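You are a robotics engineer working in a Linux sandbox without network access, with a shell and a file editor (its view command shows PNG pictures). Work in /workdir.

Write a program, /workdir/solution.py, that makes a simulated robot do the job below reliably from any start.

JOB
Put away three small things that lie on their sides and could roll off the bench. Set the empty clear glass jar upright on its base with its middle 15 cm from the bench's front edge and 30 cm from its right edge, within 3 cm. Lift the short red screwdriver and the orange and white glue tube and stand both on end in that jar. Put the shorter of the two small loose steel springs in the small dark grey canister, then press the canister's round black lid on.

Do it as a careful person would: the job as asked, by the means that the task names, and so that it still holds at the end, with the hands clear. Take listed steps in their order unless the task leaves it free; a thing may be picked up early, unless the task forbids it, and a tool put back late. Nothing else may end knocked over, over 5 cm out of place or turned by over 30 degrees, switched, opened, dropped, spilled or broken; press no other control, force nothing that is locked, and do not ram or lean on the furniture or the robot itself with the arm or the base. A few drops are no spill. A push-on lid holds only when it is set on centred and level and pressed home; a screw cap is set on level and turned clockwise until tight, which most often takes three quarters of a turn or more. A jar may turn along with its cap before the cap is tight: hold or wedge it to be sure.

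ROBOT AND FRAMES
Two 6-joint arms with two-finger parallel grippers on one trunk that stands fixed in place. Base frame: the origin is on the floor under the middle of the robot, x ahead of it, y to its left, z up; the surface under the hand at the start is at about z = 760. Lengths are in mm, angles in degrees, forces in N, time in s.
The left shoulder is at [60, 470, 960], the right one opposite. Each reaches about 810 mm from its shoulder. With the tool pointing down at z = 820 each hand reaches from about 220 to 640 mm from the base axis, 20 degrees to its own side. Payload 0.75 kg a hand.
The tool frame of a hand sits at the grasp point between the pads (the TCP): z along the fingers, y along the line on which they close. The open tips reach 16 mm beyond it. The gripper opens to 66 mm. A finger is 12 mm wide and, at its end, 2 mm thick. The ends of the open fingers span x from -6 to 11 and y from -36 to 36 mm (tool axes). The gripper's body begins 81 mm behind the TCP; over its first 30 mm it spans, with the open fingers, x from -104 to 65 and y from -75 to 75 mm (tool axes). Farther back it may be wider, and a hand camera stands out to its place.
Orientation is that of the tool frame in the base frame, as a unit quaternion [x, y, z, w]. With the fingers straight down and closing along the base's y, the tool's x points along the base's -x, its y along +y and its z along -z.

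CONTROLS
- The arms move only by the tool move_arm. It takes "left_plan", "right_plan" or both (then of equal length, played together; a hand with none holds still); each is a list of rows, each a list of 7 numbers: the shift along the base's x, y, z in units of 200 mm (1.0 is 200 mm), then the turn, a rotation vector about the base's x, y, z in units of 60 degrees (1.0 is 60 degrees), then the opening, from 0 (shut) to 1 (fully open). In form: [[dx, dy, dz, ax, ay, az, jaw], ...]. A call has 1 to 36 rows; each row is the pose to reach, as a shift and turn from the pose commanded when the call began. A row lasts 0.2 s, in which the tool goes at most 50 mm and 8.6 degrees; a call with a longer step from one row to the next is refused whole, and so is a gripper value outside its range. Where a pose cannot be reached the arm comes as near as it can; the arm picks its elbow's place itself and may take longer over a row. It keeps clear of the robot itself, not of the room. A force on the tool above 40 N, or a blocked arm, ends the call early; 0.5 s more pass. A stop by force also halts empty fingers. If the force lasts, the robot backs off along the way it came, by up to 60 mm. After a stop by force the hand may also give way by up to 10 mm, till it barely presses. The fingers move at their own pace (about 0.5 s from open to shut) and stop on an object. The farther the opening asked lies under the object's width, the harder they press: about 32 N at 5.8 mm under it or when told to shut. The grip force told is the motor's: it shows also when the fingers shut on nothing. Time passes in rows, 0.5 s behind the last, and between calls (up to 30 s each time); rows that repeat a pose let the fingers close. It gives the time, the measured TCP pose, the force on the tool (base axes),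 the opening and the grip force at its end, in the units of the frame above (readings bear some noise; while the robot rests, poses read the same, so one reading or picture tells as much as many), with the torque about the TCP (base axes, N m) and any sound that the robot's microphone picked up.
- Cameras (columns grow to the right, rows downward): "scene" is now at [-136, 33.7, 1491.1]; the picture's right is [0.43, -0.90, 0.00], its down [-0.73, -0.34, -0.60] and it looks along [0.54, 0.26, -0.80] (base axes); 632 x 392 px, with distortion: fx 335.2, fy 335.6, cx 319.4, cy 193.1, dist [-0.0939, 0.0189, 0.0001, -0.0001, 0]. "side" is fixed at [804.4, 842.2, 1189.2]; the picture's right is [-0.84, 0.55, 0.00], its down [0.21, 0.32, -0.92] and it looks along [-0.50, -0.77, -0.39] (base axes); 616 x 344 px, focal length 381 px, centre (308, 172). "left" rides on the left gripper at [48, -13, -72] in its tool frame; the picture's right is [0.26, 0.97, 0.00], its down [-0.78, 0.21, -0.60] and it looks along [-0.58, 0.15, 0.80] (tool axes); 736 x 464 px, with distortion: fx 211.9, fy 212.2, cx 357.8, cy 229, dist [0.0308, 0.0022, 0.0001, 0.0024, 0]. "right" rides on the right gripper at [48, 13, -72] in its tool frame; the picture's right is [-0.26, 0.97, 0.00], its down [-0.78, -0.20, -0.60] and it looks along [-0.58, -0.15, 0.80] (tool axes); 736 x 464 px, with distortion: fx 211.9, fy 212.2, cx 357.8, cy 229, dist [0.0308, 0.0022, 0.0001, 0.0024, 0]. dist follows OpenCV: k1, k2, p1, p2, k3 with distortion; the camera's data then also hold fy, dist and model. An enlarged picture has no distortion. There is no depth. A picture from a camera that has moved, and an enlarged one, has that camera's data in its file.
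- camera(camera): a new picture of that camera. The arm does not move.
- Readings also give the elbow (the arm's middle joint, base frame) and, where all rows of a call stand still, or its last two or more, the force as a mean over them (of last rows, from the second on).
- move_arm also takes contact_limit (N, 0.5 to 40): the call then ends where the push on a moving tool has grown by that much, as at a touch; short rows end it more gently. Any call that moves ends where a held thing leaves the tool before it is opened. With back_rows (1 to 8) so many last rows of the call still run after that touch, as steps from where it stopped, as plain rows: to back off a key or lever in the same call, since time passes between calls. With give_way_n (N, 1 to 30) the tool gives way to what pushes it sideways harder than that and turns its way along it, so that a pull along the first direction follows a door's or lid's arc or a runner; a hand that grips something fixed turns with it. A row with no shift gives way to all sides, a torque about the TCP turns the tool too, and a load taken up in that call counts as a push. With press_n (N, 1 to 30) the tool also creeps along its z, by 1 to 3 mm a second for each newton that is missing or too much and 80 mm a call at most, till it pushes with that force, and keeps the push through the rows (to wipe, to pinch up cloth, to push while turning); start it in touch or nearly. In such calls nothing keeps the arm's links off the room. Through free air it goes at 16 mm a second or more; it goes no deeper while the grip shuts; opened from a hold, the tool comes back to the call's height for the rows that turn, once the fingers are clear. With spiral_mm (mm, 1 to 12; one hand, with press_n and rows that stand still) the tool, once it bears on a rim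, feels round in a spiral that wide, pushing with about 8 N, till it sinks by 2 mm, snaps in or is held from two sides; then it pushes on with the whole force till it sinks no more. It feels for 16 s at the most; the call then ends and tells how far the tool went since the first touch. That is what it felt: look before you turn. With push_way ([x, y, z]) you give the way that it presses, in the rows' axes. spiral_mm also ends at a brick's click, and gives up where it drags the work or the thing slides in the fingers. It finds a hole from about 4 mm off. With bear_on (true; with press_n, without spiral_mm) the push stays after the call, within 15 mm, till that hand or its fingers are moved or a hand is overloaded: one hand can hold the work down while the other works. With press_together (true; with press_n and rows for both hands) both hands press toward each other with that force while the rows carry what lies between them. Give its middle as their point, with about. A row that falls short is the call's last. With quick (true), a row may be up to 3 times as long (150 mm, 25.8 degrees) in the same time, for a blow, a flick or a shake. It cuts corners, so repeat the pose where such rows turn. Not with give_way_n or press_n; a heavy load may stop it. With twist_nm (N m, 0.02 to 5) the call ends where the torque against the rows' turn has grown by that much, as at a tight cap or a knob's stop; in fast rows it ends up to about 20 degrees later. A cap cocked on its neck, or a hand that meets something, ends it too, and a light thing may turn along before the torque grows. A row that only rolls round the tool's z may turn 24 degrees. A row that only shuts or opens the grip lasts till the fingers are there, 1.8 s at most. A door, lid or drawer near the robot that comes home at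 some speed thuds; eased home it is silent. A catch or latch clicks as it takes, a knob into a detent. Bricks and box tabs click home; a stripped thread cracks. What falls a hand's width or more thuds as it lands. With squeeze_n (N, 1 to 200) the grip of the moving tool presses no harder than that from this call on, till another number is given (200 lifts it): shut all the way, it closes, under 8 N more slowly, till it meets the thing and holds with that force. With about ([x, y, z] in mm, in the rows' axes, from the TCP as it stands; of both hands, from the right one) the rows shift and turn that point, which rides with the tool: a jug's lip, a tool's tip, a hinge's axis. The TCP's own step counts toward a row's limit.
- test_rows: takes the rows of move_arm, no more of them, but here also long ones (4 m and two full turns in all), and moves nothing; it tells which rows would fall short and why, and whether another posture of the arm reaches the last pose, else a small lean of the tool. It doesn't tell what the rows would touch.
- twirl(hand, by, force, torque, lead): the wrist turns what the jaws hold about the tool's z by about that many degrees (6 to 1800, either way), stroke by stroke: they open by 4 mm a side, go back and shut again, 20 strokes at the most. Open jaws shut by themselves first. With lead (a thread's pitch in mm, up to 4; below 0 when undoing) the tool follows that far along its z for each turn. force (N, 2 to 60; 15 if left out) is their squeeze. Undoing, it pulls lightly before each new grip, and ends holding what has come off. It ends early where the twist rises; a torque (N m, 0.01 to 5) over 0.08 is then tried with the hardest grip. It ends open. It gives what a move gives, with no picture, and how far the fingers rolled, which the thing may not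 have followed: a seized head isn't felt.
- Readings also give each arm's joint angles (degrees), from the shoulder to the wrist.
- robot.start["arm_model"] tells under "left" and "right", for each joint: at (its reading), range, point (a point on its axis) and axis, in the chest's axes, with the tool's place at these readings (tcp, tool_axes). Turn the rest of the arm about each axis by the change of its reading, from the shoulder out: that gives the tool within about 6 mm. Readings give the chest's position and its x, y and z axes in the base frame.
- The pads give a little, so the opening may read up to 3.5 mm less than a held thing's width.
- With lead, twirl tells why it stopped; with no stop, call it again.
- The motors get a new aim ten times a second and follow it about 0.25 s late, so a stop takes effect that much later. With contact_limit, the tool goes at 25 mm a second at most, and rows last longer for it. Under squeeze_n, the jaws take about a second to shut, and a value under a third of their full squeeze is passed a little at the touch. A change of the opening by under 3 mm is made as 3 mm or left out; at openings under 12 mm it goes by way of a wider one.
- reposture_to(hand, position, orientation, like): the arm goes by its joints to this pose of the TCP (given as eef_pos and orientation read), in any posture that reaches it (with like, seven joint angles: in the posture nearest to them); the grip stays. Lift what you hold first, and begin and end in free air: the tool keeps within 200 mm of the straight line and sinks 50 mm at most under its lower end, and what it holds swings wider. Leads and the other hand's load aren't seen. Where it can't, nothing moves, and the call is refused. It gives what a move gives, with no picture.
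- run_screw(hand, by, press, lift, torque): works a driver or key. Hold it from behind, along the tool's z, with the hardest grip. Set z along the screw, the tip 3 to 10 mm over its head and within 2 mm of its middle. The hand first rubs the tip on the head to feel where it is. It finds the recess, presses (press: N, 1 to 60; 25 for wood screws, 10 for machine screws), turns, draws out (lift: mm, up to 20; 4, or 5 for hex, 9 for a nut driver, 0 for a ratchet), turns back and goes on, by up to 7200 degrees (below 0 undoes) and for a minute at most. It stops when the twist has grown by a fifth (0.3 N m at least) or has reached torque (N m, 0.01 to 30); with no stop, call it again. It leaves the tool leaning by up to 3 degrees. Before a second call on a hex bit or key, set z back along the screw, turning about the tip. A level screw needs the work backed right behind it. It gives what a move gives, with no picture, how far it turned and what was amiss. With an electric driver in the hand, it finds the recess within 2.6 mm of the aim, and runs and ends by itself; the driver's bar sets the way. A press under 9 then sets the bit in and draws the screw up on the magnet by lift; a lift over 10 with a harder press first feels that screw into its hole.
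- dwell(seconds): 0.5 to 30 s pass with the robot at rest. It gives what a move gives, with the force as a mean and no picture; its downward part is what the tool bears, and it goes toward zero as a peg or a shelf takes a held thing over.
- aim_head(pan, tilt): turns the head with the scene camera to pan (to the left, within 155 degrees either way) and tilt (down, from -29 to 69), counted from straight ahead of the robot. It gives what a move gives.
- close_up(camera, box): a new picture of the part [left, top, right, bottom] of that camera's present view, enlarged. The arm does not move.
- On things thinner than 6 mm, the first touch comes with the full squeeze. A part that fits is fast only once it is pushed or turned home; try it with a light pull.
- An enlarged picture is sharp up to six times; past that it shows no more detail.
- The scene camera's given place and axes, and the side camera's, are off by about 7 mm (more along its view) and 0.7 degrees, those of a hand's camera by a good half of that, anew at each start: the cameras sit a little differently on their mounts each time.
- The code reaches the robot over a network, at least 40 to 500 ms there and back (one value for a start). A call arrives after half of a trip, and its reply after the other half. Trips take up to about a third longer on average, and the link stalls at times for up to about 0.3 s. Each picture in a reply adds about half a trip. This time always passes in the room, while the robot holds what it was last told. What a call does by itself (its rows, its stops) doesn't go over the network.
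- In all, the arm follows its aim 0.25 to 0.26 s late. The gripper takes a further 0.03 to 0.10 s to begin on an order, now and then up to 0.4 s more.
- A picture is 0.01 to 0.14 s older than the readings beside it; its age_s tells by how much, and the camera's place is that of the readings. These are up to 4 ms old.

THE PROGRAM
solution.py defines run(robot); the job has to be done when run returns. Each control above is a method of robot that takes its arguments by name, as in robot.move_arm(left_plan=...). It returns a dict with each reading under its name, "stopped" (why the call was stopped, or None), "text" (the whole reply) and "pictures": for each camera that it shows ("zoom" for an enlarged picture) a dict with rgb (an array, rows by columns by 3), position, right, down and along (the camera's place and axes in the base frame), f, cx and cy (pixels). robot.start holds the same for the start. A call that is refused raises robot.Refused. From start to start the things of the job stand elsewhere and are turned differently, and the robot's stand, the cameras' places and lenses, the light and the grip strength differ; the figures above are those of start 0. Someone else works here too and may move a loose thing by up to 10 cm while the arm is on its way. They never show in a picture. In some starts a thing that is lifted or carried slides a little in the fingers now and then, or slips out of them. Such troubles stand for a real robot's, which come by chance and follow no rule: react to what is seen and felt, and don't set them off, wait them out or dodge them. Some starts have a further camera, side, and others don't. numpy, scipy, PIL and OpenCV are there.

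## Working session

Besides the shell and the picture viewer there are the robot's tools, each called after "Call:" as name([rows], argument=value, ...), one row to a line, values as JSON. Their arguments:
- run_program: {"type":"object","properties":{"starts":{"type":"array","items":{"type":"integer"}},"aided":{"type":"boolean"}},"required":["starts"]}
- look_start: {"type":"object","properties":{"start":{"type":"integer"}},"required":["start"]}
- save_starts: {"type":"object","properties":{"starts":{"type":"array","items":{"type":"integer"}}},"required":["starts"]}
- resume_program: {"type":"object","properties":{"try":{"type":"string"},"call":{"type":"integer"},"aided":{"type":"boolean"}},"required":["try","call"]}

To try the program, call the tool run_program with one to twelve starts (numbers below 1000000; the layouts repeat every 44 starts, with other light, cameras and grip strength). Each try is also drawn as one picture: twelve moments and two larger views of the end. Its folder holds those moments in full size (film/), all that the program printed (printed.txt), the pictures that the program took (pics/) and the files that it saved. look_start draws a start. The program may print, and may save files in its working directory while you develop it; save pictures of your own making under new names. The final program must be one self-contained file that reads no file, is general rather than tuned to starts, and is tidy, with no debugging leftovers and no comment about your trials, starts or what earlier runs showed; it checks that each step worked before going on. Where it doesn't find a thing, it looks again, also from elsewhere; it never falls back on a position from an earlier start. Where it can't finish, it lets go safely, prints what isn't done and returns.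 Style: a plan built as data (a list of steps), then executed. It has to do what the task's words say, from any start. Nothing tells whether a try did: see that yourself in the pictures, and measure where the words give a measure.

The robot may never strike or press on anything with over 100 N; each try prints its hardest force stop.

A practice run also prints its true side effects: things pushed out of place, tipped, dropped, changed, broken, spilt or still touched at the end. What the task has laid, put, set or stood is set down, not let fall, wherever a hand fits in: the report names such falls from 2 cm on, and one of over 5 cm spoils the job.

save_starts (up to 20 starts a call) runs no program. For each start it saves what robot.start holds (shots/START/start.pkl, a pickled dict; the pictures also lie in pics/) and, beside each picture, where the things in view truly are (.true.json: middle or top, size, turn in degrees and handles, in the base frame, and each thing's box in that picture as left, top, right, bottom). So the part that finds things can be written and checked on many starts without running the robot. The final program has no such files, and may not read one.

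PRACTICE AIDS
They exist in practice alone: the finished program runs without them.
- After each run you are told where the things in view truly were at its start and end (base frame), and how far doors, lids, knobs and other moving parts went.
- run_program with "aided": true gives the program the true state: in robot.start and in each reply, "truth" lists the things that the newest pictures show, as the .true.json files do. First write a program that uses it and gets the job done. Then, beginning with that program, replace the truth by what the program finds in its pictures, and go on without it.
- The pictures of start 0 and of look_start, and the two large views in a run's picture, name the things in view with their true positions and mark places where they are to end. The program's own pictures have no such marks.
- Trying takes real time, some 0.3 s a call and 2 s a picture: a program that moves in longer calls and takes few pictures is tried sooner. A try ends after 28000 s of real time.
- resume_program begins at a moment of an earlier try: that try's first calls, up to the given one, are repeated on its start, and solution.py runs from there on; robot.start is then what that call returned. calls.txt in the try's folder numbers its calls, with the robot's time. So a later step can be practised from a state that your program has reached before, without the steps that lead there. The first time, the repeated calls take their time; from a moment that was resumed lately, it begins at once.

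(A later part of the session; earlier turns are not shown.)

```bash
cd /workdir && cat src/g_job.py
```

```text
# ---------------------------------------------------------------- the job

JAR_PLACE = (150, 300)  # from the bench's front edge and right edge
LID_SEAT = 45.3  # height of the closed lid's lower edge over the bench

# How a lying thing goes into a vessel.
Errand = collections.namedtuple('Errand', [
    'thing', 'vessel',
    'picks',    # places along its axis at which it is picked up, to be tried in turn
    'hold',     # the place along its axis at which the second hand takes it
    'force',    # of the grip
    'aside',    # how far from the vessel's middle it goes in
    'nudge',    # how far it is then moved on towards the wall, to make room
    'depth',    # how far the fingers may go into the vessel
    'opening',  # by how much they open there
    'stiff'])   # the cost of each degree by which the hand leans there


class Job(Hands):
    """The steps of the job, and the tests of whether each is done."""
    reviewed = False

    # ---- bench

    def bench_known(self):
        return self.bench is not None

    def look_over_bench(self):
        for arm in reversed(self.arms):
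            self.body.go(arm, PARK[arm.name])
        self.body.call('aim_head', pan=15, tilt=50)
        self.views = survey(self.body)
        found = calibrate(self.body, self.views)
        self.map_bench()
        touches = [self.feel_bench(arm) for arm in self.arms]
        adjust(self.body, self.views, found, 0.008, [touch for touch in touches if touch])
        self.map_bench()

    def map_bench(self):
        self.bench = Bench(self.views)
        for name in ('jar', 'canister', 'lid', 'screwdriver', 'tube'):
            thing = self.things[name]
            if self.spot(thing, self.views) and not thing.lying:
                self.bench.forget(thing.middle, thing.radius + 18)

    def feel_bench(self, arm):
        """Rest the shut fingers lightly on a bare part of the bench; returns the readings there."""
        options = [(cost + pitch / 5, [(arm, tool)], tool)
                   for (cost, spot), pitch in itertools.product(self.bare_spots(40), (0, 15))
                   for tool in [pads_at(facing(self.heading(arm, spot), pitch), spot)]]
        tool = self.easiest(options, 'touch the bench')
        self.body.jaws(arm, 0)
        self.bring(arm, shifted(tool, UP * 60))
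        self.move(arm, shifted(tool, UP * 9), stride=20)
        self.body.press(arm, 3)
        touch, miss = (arm, arm.joints, arm.told), lowest(arm.pose, fingers(0)) - TABLE
        self.note('touch', arm.name, round(miss, 1), arm.force)  #dev
        self.rise(arm, 70)
        return touch if abs(miss) < 8 else None

    # ---- jar

    def jar_placed(self):
        jar = self.things['jar']
        return (jar.known and not self.holder(jar)
                and np.linalg.norm((jar.middle - self.bench.at(*JAR_PLACE))[:2]) < 20)

    def jar_goal(self):
        """The jar's place, edged away from a canister that stands close by."""
        goal, canister = self.bench.at(*JAR_PLACE, self.things['jar'].length / 2), self.things['canister']
        if canister.known:
            away = (goal - canister.middle) * [1, 1, 0]
            goal = goal + unit(away) * np.clip(90 - np.linalg.norm(away), 0, 10)
        return goal

    def pinch_wall(self, arm, middle, turn, pitch, side):
        """The pose that has one finger inside the jar and one outside."""
        jar, depth, heading = self.things['jar'], 15, self.heading(arm, middle) + turn
        rotation = facing(heading, pitch)
        ahead = flat(heading) * depth / 2 * np.tan(np.radians(pitch))
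        return pads_at(rotation, middle + side * (jar.radius - 1.5) * rotation[:, 1] + ahead
                       + UP * (jar.length / 2 - depth))

    def place_jar(self):
        jar, goal, turns, at_goal = self.things['jar'], self.jar_goal(), (0, -25, 25), None

        def choose():
            nonlocal at_goal
            options = []
            for arm, pitch, side, first, last in itertools.product(
                    self.free_arms(), range(0, 41, 5), (-1, 1), turns, turns):
                start = self.pinch_wall(arm, jar.middle, first, pitch, side)
                end = self.pinch_wall(arm, goal, last, pitch, side)
                options.append((pitch / 5 + abs(first) / 10 + abs(last) / 10 + self.crowding(jar, start, 20),
                                [(arm, start), (arm, end), (arm, approach(start, 75))], (arm, start, end)))
            arm, start, at_goal = self.easiest(options, 'carry the jar')
            self.body.jaws(arm, 20)
            return arm, start

        self.locate(jar)
        if self.jar_placed():
            return
        for arm in self.arms:
            if arm.load and jar.misses:
                self.lay_down(arm)
        jar.misses += 1
        arm, tool = self.home_in(jar, choose, (75,))
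        self.settle(arm, shifted(tool, UP * 28), 2)
        self.settle(arm, tool, 2)
        self.grip(arm, jar, 4, 200, centred=False)
        self.carry_low(arm, at_goal)
        self.set_jar_down(arm)
        jar.misses = 0
        self.rise(arm, 30)
        self.move(arm, backed(arm.pose, 60))
        if self.contents(jar):
            self.look_into(jar, self.contents(jar))
        else:
            self.refit(jar, arm)

    def carry_low(self, arm, target):
        """Carry the jar just over the bench, round or if need be over other things."""
        start, rim = arm.pose, arm.load.points()
        aside = unit(np.cross(UP, target[:3, 3] - start[:3, 3]))
        for thing in self.contents(arm.load.thing):
            thing.known = False
        options = []
        for lift, bend in itertools.product((18, 70), (0, -30, 30, -60, 60, -100, 100)):
            way = [start, shifted(blend(start, target, 0.5), aside * bend), target]
            way = [shifted(tool, UP * lift) for tool in way]
            room = min(self.clearance(apply(blend(a, b, share), rim)).min()
                       for a, b in zip(way, way[1:]) for share in np.linspace(0, 1, 12))
            options.append((lift / 5 + abs(bend) / 20 + max(16 - room, 0) ** 2 / 4,
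                            [(arm, tool) for tool in way], way))
        way = self.easiest(options, 'find a way for the jar')
        self.move(arm, way[0], stride=10)
        self.move(arm, *way[1:], shifted(target, UP * 18), stride=20)

    def set_jar_down(self, arm):
        """Feel the way down, for the jar may have slid in the fingers, and let go."""
        self.body.press(arm, 2)
        self.note('jar down', self.true(self.things['jar']), arm.force, arm.gap)  #dev
        self.check_load(arm)
        self.release(arm, 14)

    # ---- picking up and putting down

    def grasps(self, arm, thing, s):
        """Options for taking a lying thing from above, its lower end towards the hand's camera."""
        heading, point = heading_of(thing.axis), thing.at(s)
        ends = fingers(thing.grip_width(s) + 9)[:, :4].reshape(-1, 3) - PADS
        for pitch, roll in itertools.product(range(-35, 36, 5), range(-21, 22, 7)):
            rotation = rot(flat(heading) * np.radians(roll)) @ facing(heading, pitch)
            depth = min((point[2] + (ends @ rotation[2]).min() - TABLE - 0.5) / -rotation[2, 2], 6.0)
            if depth > 1.2:
                tool = pads_at(rotation, point + rotation[:, 2] * depth)
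                yield ((pitch - 10) ** 2 / 80 + roll ** 2 / 30 + 3 * max(3.5 - depth, 0) ** 2,
                       [(arm, tool)], (arm, tool))

    def pick_lying(self, arms, thing, errand):
        """Pick a thing up with whichever of these hands finds it easiest; returns that one."""
        s = errand.picks[thing.misses % len(errand.picks)]
        width = thing.grip_width(s)

        def choose():
            options = [option for arm in arms for option in self.grasps(arm, thing, s)]
            arm, tool = self.easiest(options, f'take the {thing.name}')
            self.body.jaws(arm, 50)
            return arm, tool

        arm, tool = self.home_in(thing, choose, (80, 35))
        self.body.jaws(arm, width + 9)
        self.settle(arm, shifted(tool, UP * (width + 2)), 0.9)
        self.take_from_bench(arm, thing, tool, width, errand.force)
        return arm

    def take_from_bench(self, arm, thing, tool, width, force):
        """Go down to a pose, to a touch if the fingers end near the bench, grip and lift."""
        grazing = lowest(tool, fingers(arm.gap)) < TABLE + 2
        thing.misses += 1
        short = self.touch_down(arm, tool, 2.0 if grazing else 0.0)
        if short > 5:
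            raise Trouble(f'the fingers did not get down beside the {thing.name}')
        self.grip(arm, thing, width, force)
        thing.misses, thing.passed = thing.misses - 1, False
        self.rise(arm, 70)

    def lay_down(self, arm, taker=None):
        """Set the load down as flat as can be on a bare spot, within easy reach of a taker if given."""
        load, thing, options = arm.load, arm.load.thing, []
        rise = thing.lying[1] if thing.lying else np.pi / 2
        level = np.degrees(rise + np.arctan2(load.axis[2], -load.axis[0]))
        pitches = {level, *np.clip(level, [-40, -20], [40, 20])} if not taker else [level]
        points = np.r_[load.points(), fingers(arm.gap + 5)[:, :4].reshape(-1, 3)]
        for (cost, spot), turn, roll, pitch in itertools.product(
                self.bare_spots(thing.extent + 12), (0, -30, 30, -60, 60),
                (0, -10, 10, -20, 20) if thing.lying else [0], pitches):
            heading = self.heading(taker or arm, spot) + turn
            rotation = rot(flat(heading) * np.radians(roll)) @ facing(heading, pitch)
            tool = pose(rotation, spot - rotation @ load.middle)
            tool = shifted(tool, UP * (TABLE - lowest(tool, points)))
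            drop = lowest(tool, load.points()) - TABLE
            poses = [(arm, tool)] + ([(taker, pads_at(facing(heading, 10), spot))] if taker else [])
            options.append((cost + abs(turn) / 15 + abs(roll) / 4 + abs(pitch - level) / 2 + 4 * drop, poses, tool))
        tool = self.easiest(options, f'set the {thing.name} down', 150)
        self.bring(arm, shifted(tool, UP * 70))
        self.settle(arm, shifted(tool, UP * 10), 2)
        self.touch_down(arm, tool, 0.5)
        self.release(arm, 6)
        self.body.call('dwell', seconds=1.5)
        self.rise(arm, 70, stride=12)
        thing.middle, thing.axis = thing.resting(*thing.middle[:2], np.radians(heading_of(thing.axis)))

    # ---- screwdriver, tube and spring

    def stowed(self, errand):
        return self.things[errand.thing].vessel is self.things[errand.vessel]

    def stow(self, errand):
        """One hand picks the thing up; the other takes its upper end and lowers it into its vessel."""
        thing, vessel = self.things[errand.thing], self.things[errand.vessel]
        if self.lost_at(thing, vessel) and self.look_into(vessel, [thing]):
            return
        if not self.holder(thing):
            self.locate(thing)
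        self.locate(vessel)
        arm = self.holder(thing)
        if not (arm and thing.passed):
            taker, lean = self.choose_taker(thing, vessel, errand)
            giver = self.other(taker)
            if not arm and not self.can_take(giver, thing, errand):
                arm = self.pick_lying(self.arms, thing, errand)
            if arm is taker:
                self.lay_down(taker, giver)
            if not giver.load:
                self.pick_lying([giver], thing, errand)
            arm = self.hand_over(giver, errand, lean)
        self.lower_into(arm, vessel, errand)

    def lost_at(self, thing, vessel):
        """Whether a thing that has gone missing was last over a vessel."""
        return (not thing.known and thing.middle is not None and vessel.middle is not None
                and np.linalg.norm((thing.middle - vessel.middle)[:2]) < vessel.radius + 25)

    def can_take(self, arm, thing, errand):
        with contextlib.suppress(Unreachable):
            return bool(self.easiest(self.grasps(arm, thing, errand.picks[0]), f'take the {thing.name}', 40))
        return False

    def choose_taker(self, thing, vessel, errand):
        """The hand that is to lower the thing into its vessel, and its lean there."""
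        options, holder = [], self.holder(thing)
        for arm in self.arms:
            direct = holder is self.other(arm) if holder else self.can_take(self.other(arm), thing, errand)
            for (cost, heading, foot), lean in itertools.product(self.ways_in(arm, errand), range(12, 46, 3)):
                tool = pads_at(facing(heading, lean), foot + UP * errand.hold)
                tool = raised(tool, tool[2, 3] + self.too_deep(tool, errand))
                options.append((cost + errand.stiff * (lean - 12) + 20 * (not direct), [(arm, tool)], (arm, lean)))
        return self.easiest(options, f'reach into the {vessel.name}', 200)

    def hand_over(self, giver, errand, lean):
        """Pass the load to the other hand, which takes its upper end at an angle of lean to its axis."""
        taker, thing = self.other(giver), giver.load.thing
        tilt = np.degrees(np.arccos(giver.load.axis[2]))
        spread = np.clip(180 + lean - tilt, 112, 150)

        def taking(heading):
            slant = np.degrees(np.arctan2(thing.axis @ flat(heading), thing.axis[2]))
            return pads_at(facing(heading + 180, spread + tilt - 180 + slant), thing.at(errand.hold))

        options = []
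        for back, left, height, turn, share in itertools.product(
                (140, 110, 170), (210, 250, 180), (150, 175), (0, -15, 15), (0, -6, 6)):
            heading = (-90 if giver.name == 'left' else 90) + turn
            tool = pads_at(facing(heading, spread / 2 + share), self.bench.at(back, left, height))
            giver.load.follow(tool)
            cost = abs(turn) / 8 + abs(share) / 4 + (height - 150 + abs(back - 140) + abs(left - 210)) / 30
            options.append((cost, [(giver, tool), (taker, taking(heading))], (tool, heading)))
        giver.load.follow(giver.pose)
        tool, heading = self.easiest(options, f'pass the {thing.name} on')
        self.body.jaws(taker, thing.width(errand.hold) + 16)
        self.bring(giver, tool)
        self.travel(taker, backed(taking(heading), 45))
        for distance, within in ((20, 1.5), (0, 1.0)):
            self.inspect(giver, 'left', 'right', 'scene')
            self.settle(taker, backed(taking(heading), distance), within)
        self.grip(taker, thing, thing.width(errand.hold), errand.force)
        thing.passed = True
        self.release(giver, 14)
        self.move(giver, backed(giver.pose, 50), stride=15)
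        self.check_load(taker)
        self.inspect(taker, 'left', 'right', 'scene')
        return taker

    def crowding(self, vessel, tool, gap, *points):
        """The cost of coming down to a pose too near what stands in a vessel."""
        points = np.concatenate([apply(tool, finger_edges(gap)), *points])
        points = np.concatenate([points + UP * height for height in (0, 12, 25, 40)])
        return sum(2 * max(5 - thing.distance(points).min(), 0) ** 2 for thing in self.contents(vessel))

    def ways_in(self, arm, errand):
        """(cost, heading, foot) for the ways in which a hand may stand a thing in its vessel.

        The first thing goes to the side of the nearer arm, whose fingers can then straddle it.
        """
        thing, vessel = copy.copy(self.things[errand.thing]), self.things[errand.vessel]
        floor, rim = vessel.at(FLOOR), vessel.at(vessel.length)
        if not self.contents(vessel):
            nearer = min(self.arms, key=lambda one: np.linalg.norm(floor - one.points[0]))
            foot = floor - flat(self.heading(nearer, floor)) * errand.aside
            return [(abs(turn) / 8, self.heading(arm, floor) + turn, foot)
                    for turn in (0, -15, 15, -30, 30, -50, 50, -75, 75)]
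        ways, gap = [], thing.width(errand.hold) + errand.opening
        thing.middle, thing.axis = UP * thing.length / 2, UP
        surface, edges = thing.rim_points(), finger_edges(gap)
        for side, aside, turn in itertools.product(
                range(0, 360, 10), errand.aside + np.array([-2, 0, 2, 4]), (0, -30, 30, -90, 90, 180)):
            foot = floor + flat(side) * aside
            tool = pads_at(facing(side + turn, 12), foot + UP * errand.hold)
            inside = apply(tool, edges) - rim
            to_wall = vessel.radius - 3 - np.linalg.norm(inside[inside[:, 2] < 0, :2], axis=1).max()
            ways.append((self.crowding(vessel, tool, gap, surface + foot) + 2 * max(5 - to_wall, 0) ** 2
                         + abs(turn) / 15, side + turn, foot))
        return sorted(ways, key=lambda way: way[0])[:100]

    def too_deep(self, tool, errand):
        """By how much the fingers at a pose go deeper into the vessel than they may."""
        vessel = self.things[errand.vessel]
        return max(vessel.at(vessel.length)[2] - errand.depth - lowest(tool, fingers(0)), 0)

    def lower_into(self, arm, vessel, errand):
        """Lower the load upright into a vessel, let go, and see that it stays there."""
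        thing = arm.load.thing

        def choose():
            options = []
            for (cost, heading, foot), tilt in itertools.product(self.ways_in(arm, errand), (0, 5, 10)):
                tool = arm.load.upright(heading, foot, tilt)
                tool = shifted(tool, UP * self.too_deep(tool, errand))
                options.append((cost + 4 * tilt + angle_between(tool, arm.pose) / 30, [(arm, tool)], tool))
            return self.easiest(options, f'reach into the {vessel.name}', 200)

        tool = self.bring_over(arm, vessel, choose)
        if not self.jar_placed():
            raise Trouble('the jar has been moved')
        self.settle(arm, shifted(tool, UP * self.headroom(arm, vessel, tool)), 1.0)
        self.settle(arm, shifted(tool, UP * 10), 1.2)
        if errand.nudge and not self.contents(vessel):
            outward = unit((apply(tool, arm.load.middle) - vessel.middle) * [1, 1, 0])
            tool = shifted(tool, outward * errand.nudge)
            self.body.go(arm, shifted(tool, UP * 5), stride=3, free=False)
        if self.touch_down(arm, tool, 0.5) > 8:
            raise Trouble(f'the {thing.name} did not go into the {vessel.name}')
        self.body.zoom(arm.name, vessel.middle, 55)  #dev
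        self.note('held', self.true(thing), 'vessel', self.true(vessel))  #dev
        thing.known = False
        self.release(arm, errand.opening)
        if thing.length < vessel.length - errand.depth - FLOOR:
            self.body.jaws(arm, 0)
        self.rise(arm, 80, stride=12)
        self.note('after', self.true(thing), 'vessel', self.true(vessel))  #dev
        if not self.look_into(vessel, self.contents(vessel) + [thing]):
            raise Trouble(f'not all stayed in the {vessel.name}')

    def look_into(self, vessel, expected):
        """Whether all of these things are in a vessel; what doesn't show is sought from other sides."""
        for arm in self.free_arms():
            self.body.jaws(arm, 50)
        missing, side = expected, UP
        for _ in range(3):
            self.locate(vessel)
            arm = self.look_from_above(vessel, 2 * vessel.length, side)
            if self.refit(vessel, arm):
                missing = [thing for thing in missing if not self.see_inside(vessel, arm, thing)]
                if not missing:
                    return True
                side = unit(UP + 0.3 * unit((vessel.middle - self.body.eye(arm.name).place) * [1, 1, 0]))
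        for thing in missing:
            thing.known, thing.vessel = False, None
        return False

    # ---- lid

    def lid_on(self):
        return self.things['lid'].vessel is self.things['canister']

    def close_canister(self):
        lid, canister = self.things['lid'], self.things['canister']
        if self.lost_at(lid, canister):
            self.look_at_lid()
        self.locate(canister)
        arm = self.holder(lid) or self.pick_lid()

        def choose():
            tools = [arm.load.upright(self.heading(arm, canister.middle) + turn, canister.at(canister.length))
                     for turn in range(-60, 61, 15)]
            return self.easiest([(angle_between(tool, arm.pose) / 15, [(arm, tool)], tool) for tool in tools],
                                'reach the canister', 200)

        tool = self.bring_over(arm, canister, choose)
        self.settle(arm, shifted(tool, UP * 12), 1.5)
        self.settle(arm, shifted(tool, UP * 4), 0.6)
        self.note('before', self.true(lid), 'vessel', self.true(canister))  #dev
        self.body.sounds = ''
        self.touch_down(arm, tool, 3.0)
        resting = arm.commanded
        for force in (8, 12, 16, 20, 24):
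            stopped = self.body.push(arm, resting, force)
            self.note('  push', force, self.body.sounds, stopped, difference(arm.pose, tool)[0], arm.force, arm.gap, self.true(lid), 'vessel', self.true(canister))  #dev
            if stopped or 'snap' in self.body.sounds or arm.pose[2, 3] < tool[2, 3] - 7:
                break
        self.body.push(arm, resting, 0)
        self.check_load(arm)
        snapped = 'snap' in self.body.sounds
        if snapped or abs(arm.gap - 2 * lid.radius) > 4:
            self.release(arm, 14)
            self.rise(arm, 60)
            if self.look_at_lid() and snapped:
                lid.vessel = canister
        self.note('after', self.true(lid), 'vessel', self.true(canister))  #dev
        if not self.lid_on():
            raise Trouble('the lid did not snap on')

    def look_at_lid(self):
        """See whether the lid lies on top of the canister."""
        lid, canister = self.things['lid'], self.things['canister']
        lid.base = TABLE + LID_SEAT + 0.5
        lid.middle, lid.axis = lid.resting(*canister.middle[:2], 0)
        arm = self.look_from_above(lid, 110)
        canister.known = self.refit(lid, arm, 1.5)
        if lid.known:
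            canister.middle = np.r_[lid.middle[:2], canister.middle[2]]
        return lid.known

    def pick_lid(self):
        """Take the lid by its sides with a hand that also reaches the canister; returns that hand."""
        lid, canister = self.things['lid'], self.things['canister']

        def holding(arm, place, turn, pitch):
            heading, lean = self.heading(arm, place) + turn, np.radians(pitch)
            corner = FINGER[0, 1] * (UP * np.sin(lean) + flat(heading) * np.cos(lean) * min(pitch / 25, 1))
            return pads_at(facing(heading, pitch), place + corner + UP * 0.5)

        def choose():
            options = []
            for arm, pitch, first, last in itertools.product(
                    self.arms, range(0, 41, 5), (0, -30, 30, -60, 60), (0, -30, 30)):
                start, end = holding(arm, lid.at(0), first, pitch), holding(arm, canister.at(LID_SEAT), last, pitch)
                near = self.clearance(apply(start, fingers(50)[:, :12].reshape(-1, 3)), lid).min()
                options.append((pitch / 3 + abs(first) / 10 + abs(last) / 10 + max(8 - near, 0) ** 2 / 2,
                                [(arm, start), (arm, end)], (arm, start)))
            arm, start = self.easiest(options, 'bring the lid to the canister')
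            self.body.jaws(arm, 50)
            return arm, start

        arm, tool = self.home_in(lid, choose, (80, 30))
        self.settle(arm, shifted(tool, UP * 10), 0.9)
        self.take_from_bench(arm, lid, tool, 2 * lid.radius, 200)
        return arm

    # ---- the end, and trouble

    def was_reviewed(self):
        return self.reviewed

    def review(self):
        """Look at the jar once more; what is amiss then counts as not done."""
        jar = self.things['jar']
        self.look_into(jar, self.contents(jar))
        self.reviewed = True

    def back_off(self):
        """Bring both hands out into free air; a jar is first set down where it is."""
        for arm in sorted(self.arms, key=lambda arm: arm.load is not None):
            with contextlib.suppress(Trouble):
                if self.holder(self.things['jar']) is arm:
                    self.set_jar_down(arm)
                if not arm.load and np.linalg.norm(arm.pose[:3, 3] - self.other(arm).pose[:3, 3]) < 120:
                    self.move(arm, backed(arm.pose, 60), stride=15)
                elif arm.pose[2, 3] < TABLE + 170:
                    self.rise(arm, TABLE + 180 - arm.pose[2, 3], stride=12)

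    def finish(self):
        """Set down whatever is still held and take the hands away."""
        for arm in self.arms if self.bench else ():
            with contextlib.suppress(Trouble):
                if arm.load:
                    self.lay_down(arm)
                self.park(arm)


SCREWDRIVER = Errand('screwdriver', 'jar', picks=(42, 44, 39), hold=67, force=200,
                     aside=11.5, nudge=6, depth=25, opening=14, stiff=0.4)
TUBE = Errand('tube', 'jar', picks=(20, 18, 24), hold=47, force=20,
              aside=11, nudge=0, depth=25, opening=7.5, stiff=1.5)
SPRING = Errand('spring', 'canister', picks=(6, 7, 5), hold=20.5, force=15,
                aside=0, nudge=0, depth=5.5, opening=5.5, stiff=0.8)

Step = collections.namedtuple('Step', 'what action done details')
PLAN = [Step('look over the bench', Job.look_over_bench, Job.bench_known, ()),
        Step('set the jar at its place', Job.place_jar, Job.jar_placed, ()),
        Step('stand the screwdriver in the jar', Job.stow, Job.stowed, (SCREWDRIVER,)),
        Step('stand the glue tube in the jar', Job.stow, Job.stowed, (TUBE,)),
        Step('put the short spring in the canister', Job.stow, Job.stowed, (SPRING,)),
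        Step('press the lid on the canister', Job.close_canister, Job.lid_on, ()),
        Step('look over the result', Job.review, Job.was_reviewed, ())]
TRIES = 6


def run(robot):
    """Work on the first step that is not done, until all are or one has had all its tries."""
    job, tries = Job(robot), collections.Counter()
    while True:
        undone = [step for step in PLAN if not step.done(job, *step.details)]
        if not undone or tries[undone[0].what] == TRIES:
            break
        step = undone[0]
        job.reviewed, job.failures = False, tries[step.what]
        tries[step.what] += 1
        job.note('==', step.what)  #dev
        try:
            step.action(job, *step.details)
        except Trouble as trouble:
            print(f'Could not {step.what} at this try: {trouble}.')
            job.note('TROUBLE', trouble)  #dev
            job.back_off()
    job.finish()
    for step in undone:
        print(f'Not done: {step.what}.')
```

```bash
cd /workdir && cat ed1.py build.py st.py t42.py exp8.py; cat src/../devwrap.py 2>/dev/null | head -120; ls
```

```text
import re
def sub(path, old, new, count=1):
    s=open(path).read()
    assert s.count(old)>=1, (path, old[:60])
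    assert count!=1 or s.count(old)==1, (path, s.count(old), old[:60])
    open(path,'w').write(s.replace(old,new))
def between(path, a, b, new):
    s=open(path).read(); i=s.index(a); j=s.index(b,i)
    open(path,'w').write(s[:i]+new+s[j:])
import glob,pickle,sys,re
s=''.join(open(f).read() for f in sorted(glob.glob('/workdir/src/*.py')))
if sys.argv[1:]==['final']:
    s=''.join(l for l in s.splitlines(True) if not l.rstrip().endswith('#dev'))
else:
    s+=''.join(open(f).read() for f in sys.argv[1:])+open('/workdir/devwrap.py').read()+'_CAL={}\n'
open('/workdir/solution.py','w').write(s); compile(s,'s','exec')
# per-start verdict from the log's truth (aided runs)
import sys,glob,pickle,numpy as np,re
for d in sorted(glob.glob(f'/workdir/runs/{sys.argv[1]}_start*'),key=lambda s:int(s.split('start')[-1])):
    try: st,log=pickle.load(open(d+'/log.pkl','rb'))
    except Exception as e: print(d,'no log'); continue
    T={}; snd=[]
    for i,(n,k,r) in enumerate(log):
        for t in r.get('truth') or []: T[t['name']]=t
        if r.get('heard'): snd.append(f"{i}:{r['heard']}")
    notes=open(d+'/notes.txt').read()
    f=lambda n:(f"{np.round(T[n]['centre']).astype(int).tolist()}/{T[n].get('tilt')}" if n in T else '?').replace(' ','')
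    print(d.split('/')[-1],len(log),*[n[:6]+f(n) for n in ('glass jar','short screwdriver','glue tube','short spring','canister lid')],snd,'glint',re.findall(r'glint (\S+)',notes),'push',re.findall(r'push (\d+) snap',notes))
    for l in notes.split('\n'):
        if re.search('TROUBLE|LOST|STOPPED',l): print('     ',l[:150])
exec(open('off.py').read())
body,views=load('022_start108')
V=[v for v in views if v.index<76 and (v.zoom or v.camera!='scene')]
J=Job(Fake(body.robot.start)); J.body=body; J.arms=list(body.arms.values()); J.views=V
Hands.note=lambda s,*a:None; Hands.true=lambda s,t:''; Hands.angles=lambda s,t:''
J.map_bench()
jar=J.things['jar']; arm=body.arms['right']; print(arm.pose[:3,3],arm.gap)
for pitch in (30,35,40,45,50):
  for side in (-1,1):
    for turn in (0,-25,25):
        t=J.pinch_wall(arm,jar.middle,turn,pitch,side); o=backed(t,-75/t[2,2]); j=arm.posture(t); jo=arm.posture(o)
        print(pitch,side,turn,round(J.strain(arm,t),1),round(J.strain(arm,o),1), jo is not None and round(J.room(arm,o,jo)), round(J.distance(apply(o,J.lowest_parts(arm)))))
t=J.pinch_wall(arm,jar.middle,25,40,1); target=backed(t,-75/t[2,2])
for side in (-1,1):
  t=J.pinch_wall(arm,jar.middle,25,40,side); target=backed(t,-75/t[2,2])
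  for height in (0,880,930,990,1060):
    way=[raised(arm.pose,height),raised(target,height),target]
    try: path=body.route(arm,way,15)
    except Trouble as e: print(height,e); continue
    tools=[(arm.correction(j)@t,j) for t,j in path]
    print(side,height,[round(J.room(arm,t,j)) for t,j in tools],[round(J.distance(apply(t,J.lowest_parts(arm)))) for t,j in tools])

def _lid(self):
    lid, canister = self.things['lid'], self.things['canister']
    rng=np.random.default_rng(int(abs(self.body.robot.start['left_eef_pos'][0])*10))
    def state(tag,*a): self.note(tag,*a,'lid',self.true(lid),'can',self.true(canister),self.body.sounds)
    for d in (3.5,2.5,1.5,0,0,0):
        arm=self.pick_lid()
        def choose():
            tools = [arm.load.upright(self.heading(arm, canister.middle) + turn, canister.at(canister.length)) for turn in range(-60, 61, 15)]
            return self.easiest([(angle_between(tool, arm.pose) / 15, [(arm, tool)], tool) for tool in tools],'reach the canister', 200)
        if arm.pose[2,3]<TABLE+110: self.rise(arm,TABLE+110-arm.pose[2,3])
        tool = self.bring_over(arm, canister, choose)
        way=flat(rng.uniform(0,360))*d; tool=shifted(tool,way)
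        self.settle(arm, shifted(tool, UP * 14), 1.5)
        self.settle(arm, shifted(tool, UP * 5), 0.7)
        self.body.zoom(arm.name, canister.at(49), 35)
        state('before',way[:2])
        self.body.sounds=''
        self.touch_down(arm, tool, 3.5)
        state('downed',(lid.middle-canister.middle))
        self.release(arm,14); state('released')
        self.rise(arm,60)
        lid.base=TABLE+47.5; lid.middle[2]=lid.base+3.5; lid.axis=UP
        arm=self.look_from_above(canister,100)
        self.refit(lid,arm)
        self.body.zoom('scene', canister.at(40), 45)
        state('seen',(lid.middle-canister.middle)[:2])
        self.body.jaws(arm,0)
        options=[]
        for pitch,turn in itertools.product(range(0,41,5),(0,-30,30)):
            R=facing(self.heading(arm,lid.middle)+turn,pitch); t=pose(R,lid.at(7)-R@(PADS+[5.5*min(pitch/5,1),0,0]))
            options.append((pitch/3+abs(turn)/10,[(arm,t)],t))
        t=self.easiest(options,'press')
        self.bring(arm,shifted(t,UP*30)); self.settle(arm,shifted(t,UP*7),1.2)
        self.body.go(arm,t,stride=5,free=False)
        for f in (5,10,15,22):
            self.body.press(arm,f); state('  press',f,(apply(arm.pose,PADS)-apply(t,PADS)),arm.force)
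            if 'snap' in self.body.sounds: break
        self.rise(arm,60); self.body.jaws(arm,50)
        self.refit(lid,self.look_from_above(canister,100))
        state('after')
        if 'snap' in self.body.sounds: return
        canister.known=True
def run(robot):
    job=Job(robot); job.look_over_bench()
    try: _lid(job)
    except Trouble as t: job.note('TROUBLE',t)

import pickle as _pk, traceback as _tb, time as _time
np.set_printoptions(precision=1,suppress=True,linewidth=200)
class _Rec:
    def __init__(s,r): s._r=r; s.start=r.start; s.Refused=r.Refused; s._log=[]; s.truth={}; s._see(r.start); s.notes=[]
    def _see(s,rep):
        for t in rep.get('truth') or []: s.truth[t['name']]=t
    def __getattr__(s,n):
        def f(**k):
            rep=getattr(s._r,n)(**k); s._see(rep); keep={a:b for a,b in rep.items() if a not in('text','pictures')}
            if 'heard' in rep.get('text','') or rep.get('stopped'): keep['text']=rep['text']
            keep['pictures']={c:{**p,'rgb':cv2.imencode('.png',p['rgb'])[1]} for c,p in rep.get('pictures',{}).items()}
            s._log.append((n,k,keep)); return rep
        return f
_run=run; _BODY=[]; _init=Body.__init__
def _init2(s,r): _init(s,r); _BODY.append(s)
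Body.__init__=_init2
def _key(st): return str((st['left_eef_pos'],st['left_joint angles'],round(st['pictures']['scene']['f'],1)))
def _numbers(b): L,R=b.arms.values(); return np.r_[L.offsets,b.mounts['left'],R.offsets,b.mounts['right'],b.mounts['scene']]
def cached(body):
    x=_CAL.get(_key(body.robot.start))
    if x is None: return False
    x=np.array(x)
    for name,at in {'left':0,'right':14,'scene':20}.items():
        body.mounts[name]=x[at+8:at+14].copy()
        if name in body.arms: body.arms[name].offsets=x[at:at+8].copy()
    return True
def run(robot):
    r=_Rec(robot); t=_time.time()
    try: _run(r)
    finally:
        _pk.dump((robot.start,r._log),open('log.pkl','wb')); print('real s',round(_time.time()-t))
        if _BODY: _pk.dump((_key(robot.start),_numbers(_BODY[0]).tolist(),r.notes),open('cal.pkl','wb'))
_NAMES={'screwdriver':'short screwdriver'}
def _true(s,thing):
    t=s.body.robot.truth.get(_NAMES.get(thing.name,thing.name))
    return t and f"{np.array(t['centre']).round(1).tolist()} tilt {t.get('tilt')}"
def _off(s,thing,m,a):
    t=s.body.robot.truth.get(_NAMES.get(thing.name,thing.name))
    return t and f"{(m-t['centre']).round(1).tolist()} tilt {np.degrees(np.arccos(min(abs(a[2]),1))):.0f}/{t.get('tilt')}"
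def _note(s,*a):
    r=s.body.robot
    if len(a)>4 and isinstance(a[-3],Thing):
        views,thing,m,ax=a[-4:]; a=a[:-4]; ims=[]
        for v in views:
            im=np.ascontiguousarray(np.where(v.free[...,None]>0,v.rgb,v.rgb//2+[0,0,40]).astype(np.uint8)[...,::-1]); P,_,sh=thing.outline(m[None],ax[None],v.place)
            for p,ok in zip(v.project(P[0][sh[0]]),v.sees(P[0][sh[0]])): cv2.circle(im,tuple(np.int32(np.clip(p,-9000,9000)*8).tolist()),16,(0,255,255) if ok else (255,0,255),-1,cv2.LINE_AA,3)
            cv2.imwrite(f'fit_{len(r._log):03d}_{v.camera}.jpg',im)
    line=f'{len(r._log)} '+' '.join(str(x) for x in a if not (isinstance(x,tuple) and any(isinstance(y,np.ndarray) for y in x))).replace('np.float64','')
    r.notes.append(line); open('notes.txt','a').write(line+'\n')
Hands.note=_note; Hands.true=_true; Hands.off=_off
def _angles(s,t):
    y=t[:3,1]; h=heading_of(y)-90; f=flat(h)
    return f"h{(h+180)%360-180:.0f} p{np.degrees(np.arctan2(t[:3,2]@f,-t[2,2])):.0f} r{np.degrees(np.arcsin(y[2])):.0f}"
Hands.angles=_angles
ba.py
ba_006_start10.pkl
ba_006_start3.pkl
build.py
calib1.py
devwrap.py
dry.py
e1.py
e2.py
e3.py
ed1.py
exp1.py
exp2.py
exp3.py
exp4.py
exp5.py
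exp6.py
exp7.py
exp8.py
fing.py
fing2.py
fitk.py
fr.pkl
fr.py
fr2.py
geo.py
jar1.py
jumps.py
lg.py
lib0.py
mont.py
off.py
pics
plot.py
ref10.npy
ref3.npy
refits.pkl
runs
s7.py
shots
solution.py
src
st.py
start0
stops.py
t1.py
t10.py
t11.py
t12.py
t13.py
t14.py
t15.py
t16.py
t17.py
t18.py
t19.py
t2.py
t20.py
t21.py
t22.py
t23.py
t24.py
t25.py
t26.py
t27.py
t28.py
t29.py
t3.py
t30.py
t31.py
t32.py
t33.py
t34.py
t35.py
t36.py
t37.py
t38.py
t39.py
t4.py
t40.py
t41.py
t42.py
t43.py
t44.py
t45.py
t5.py
t6.py
t7.py
t8.py
t9.py
tab.py
v
```

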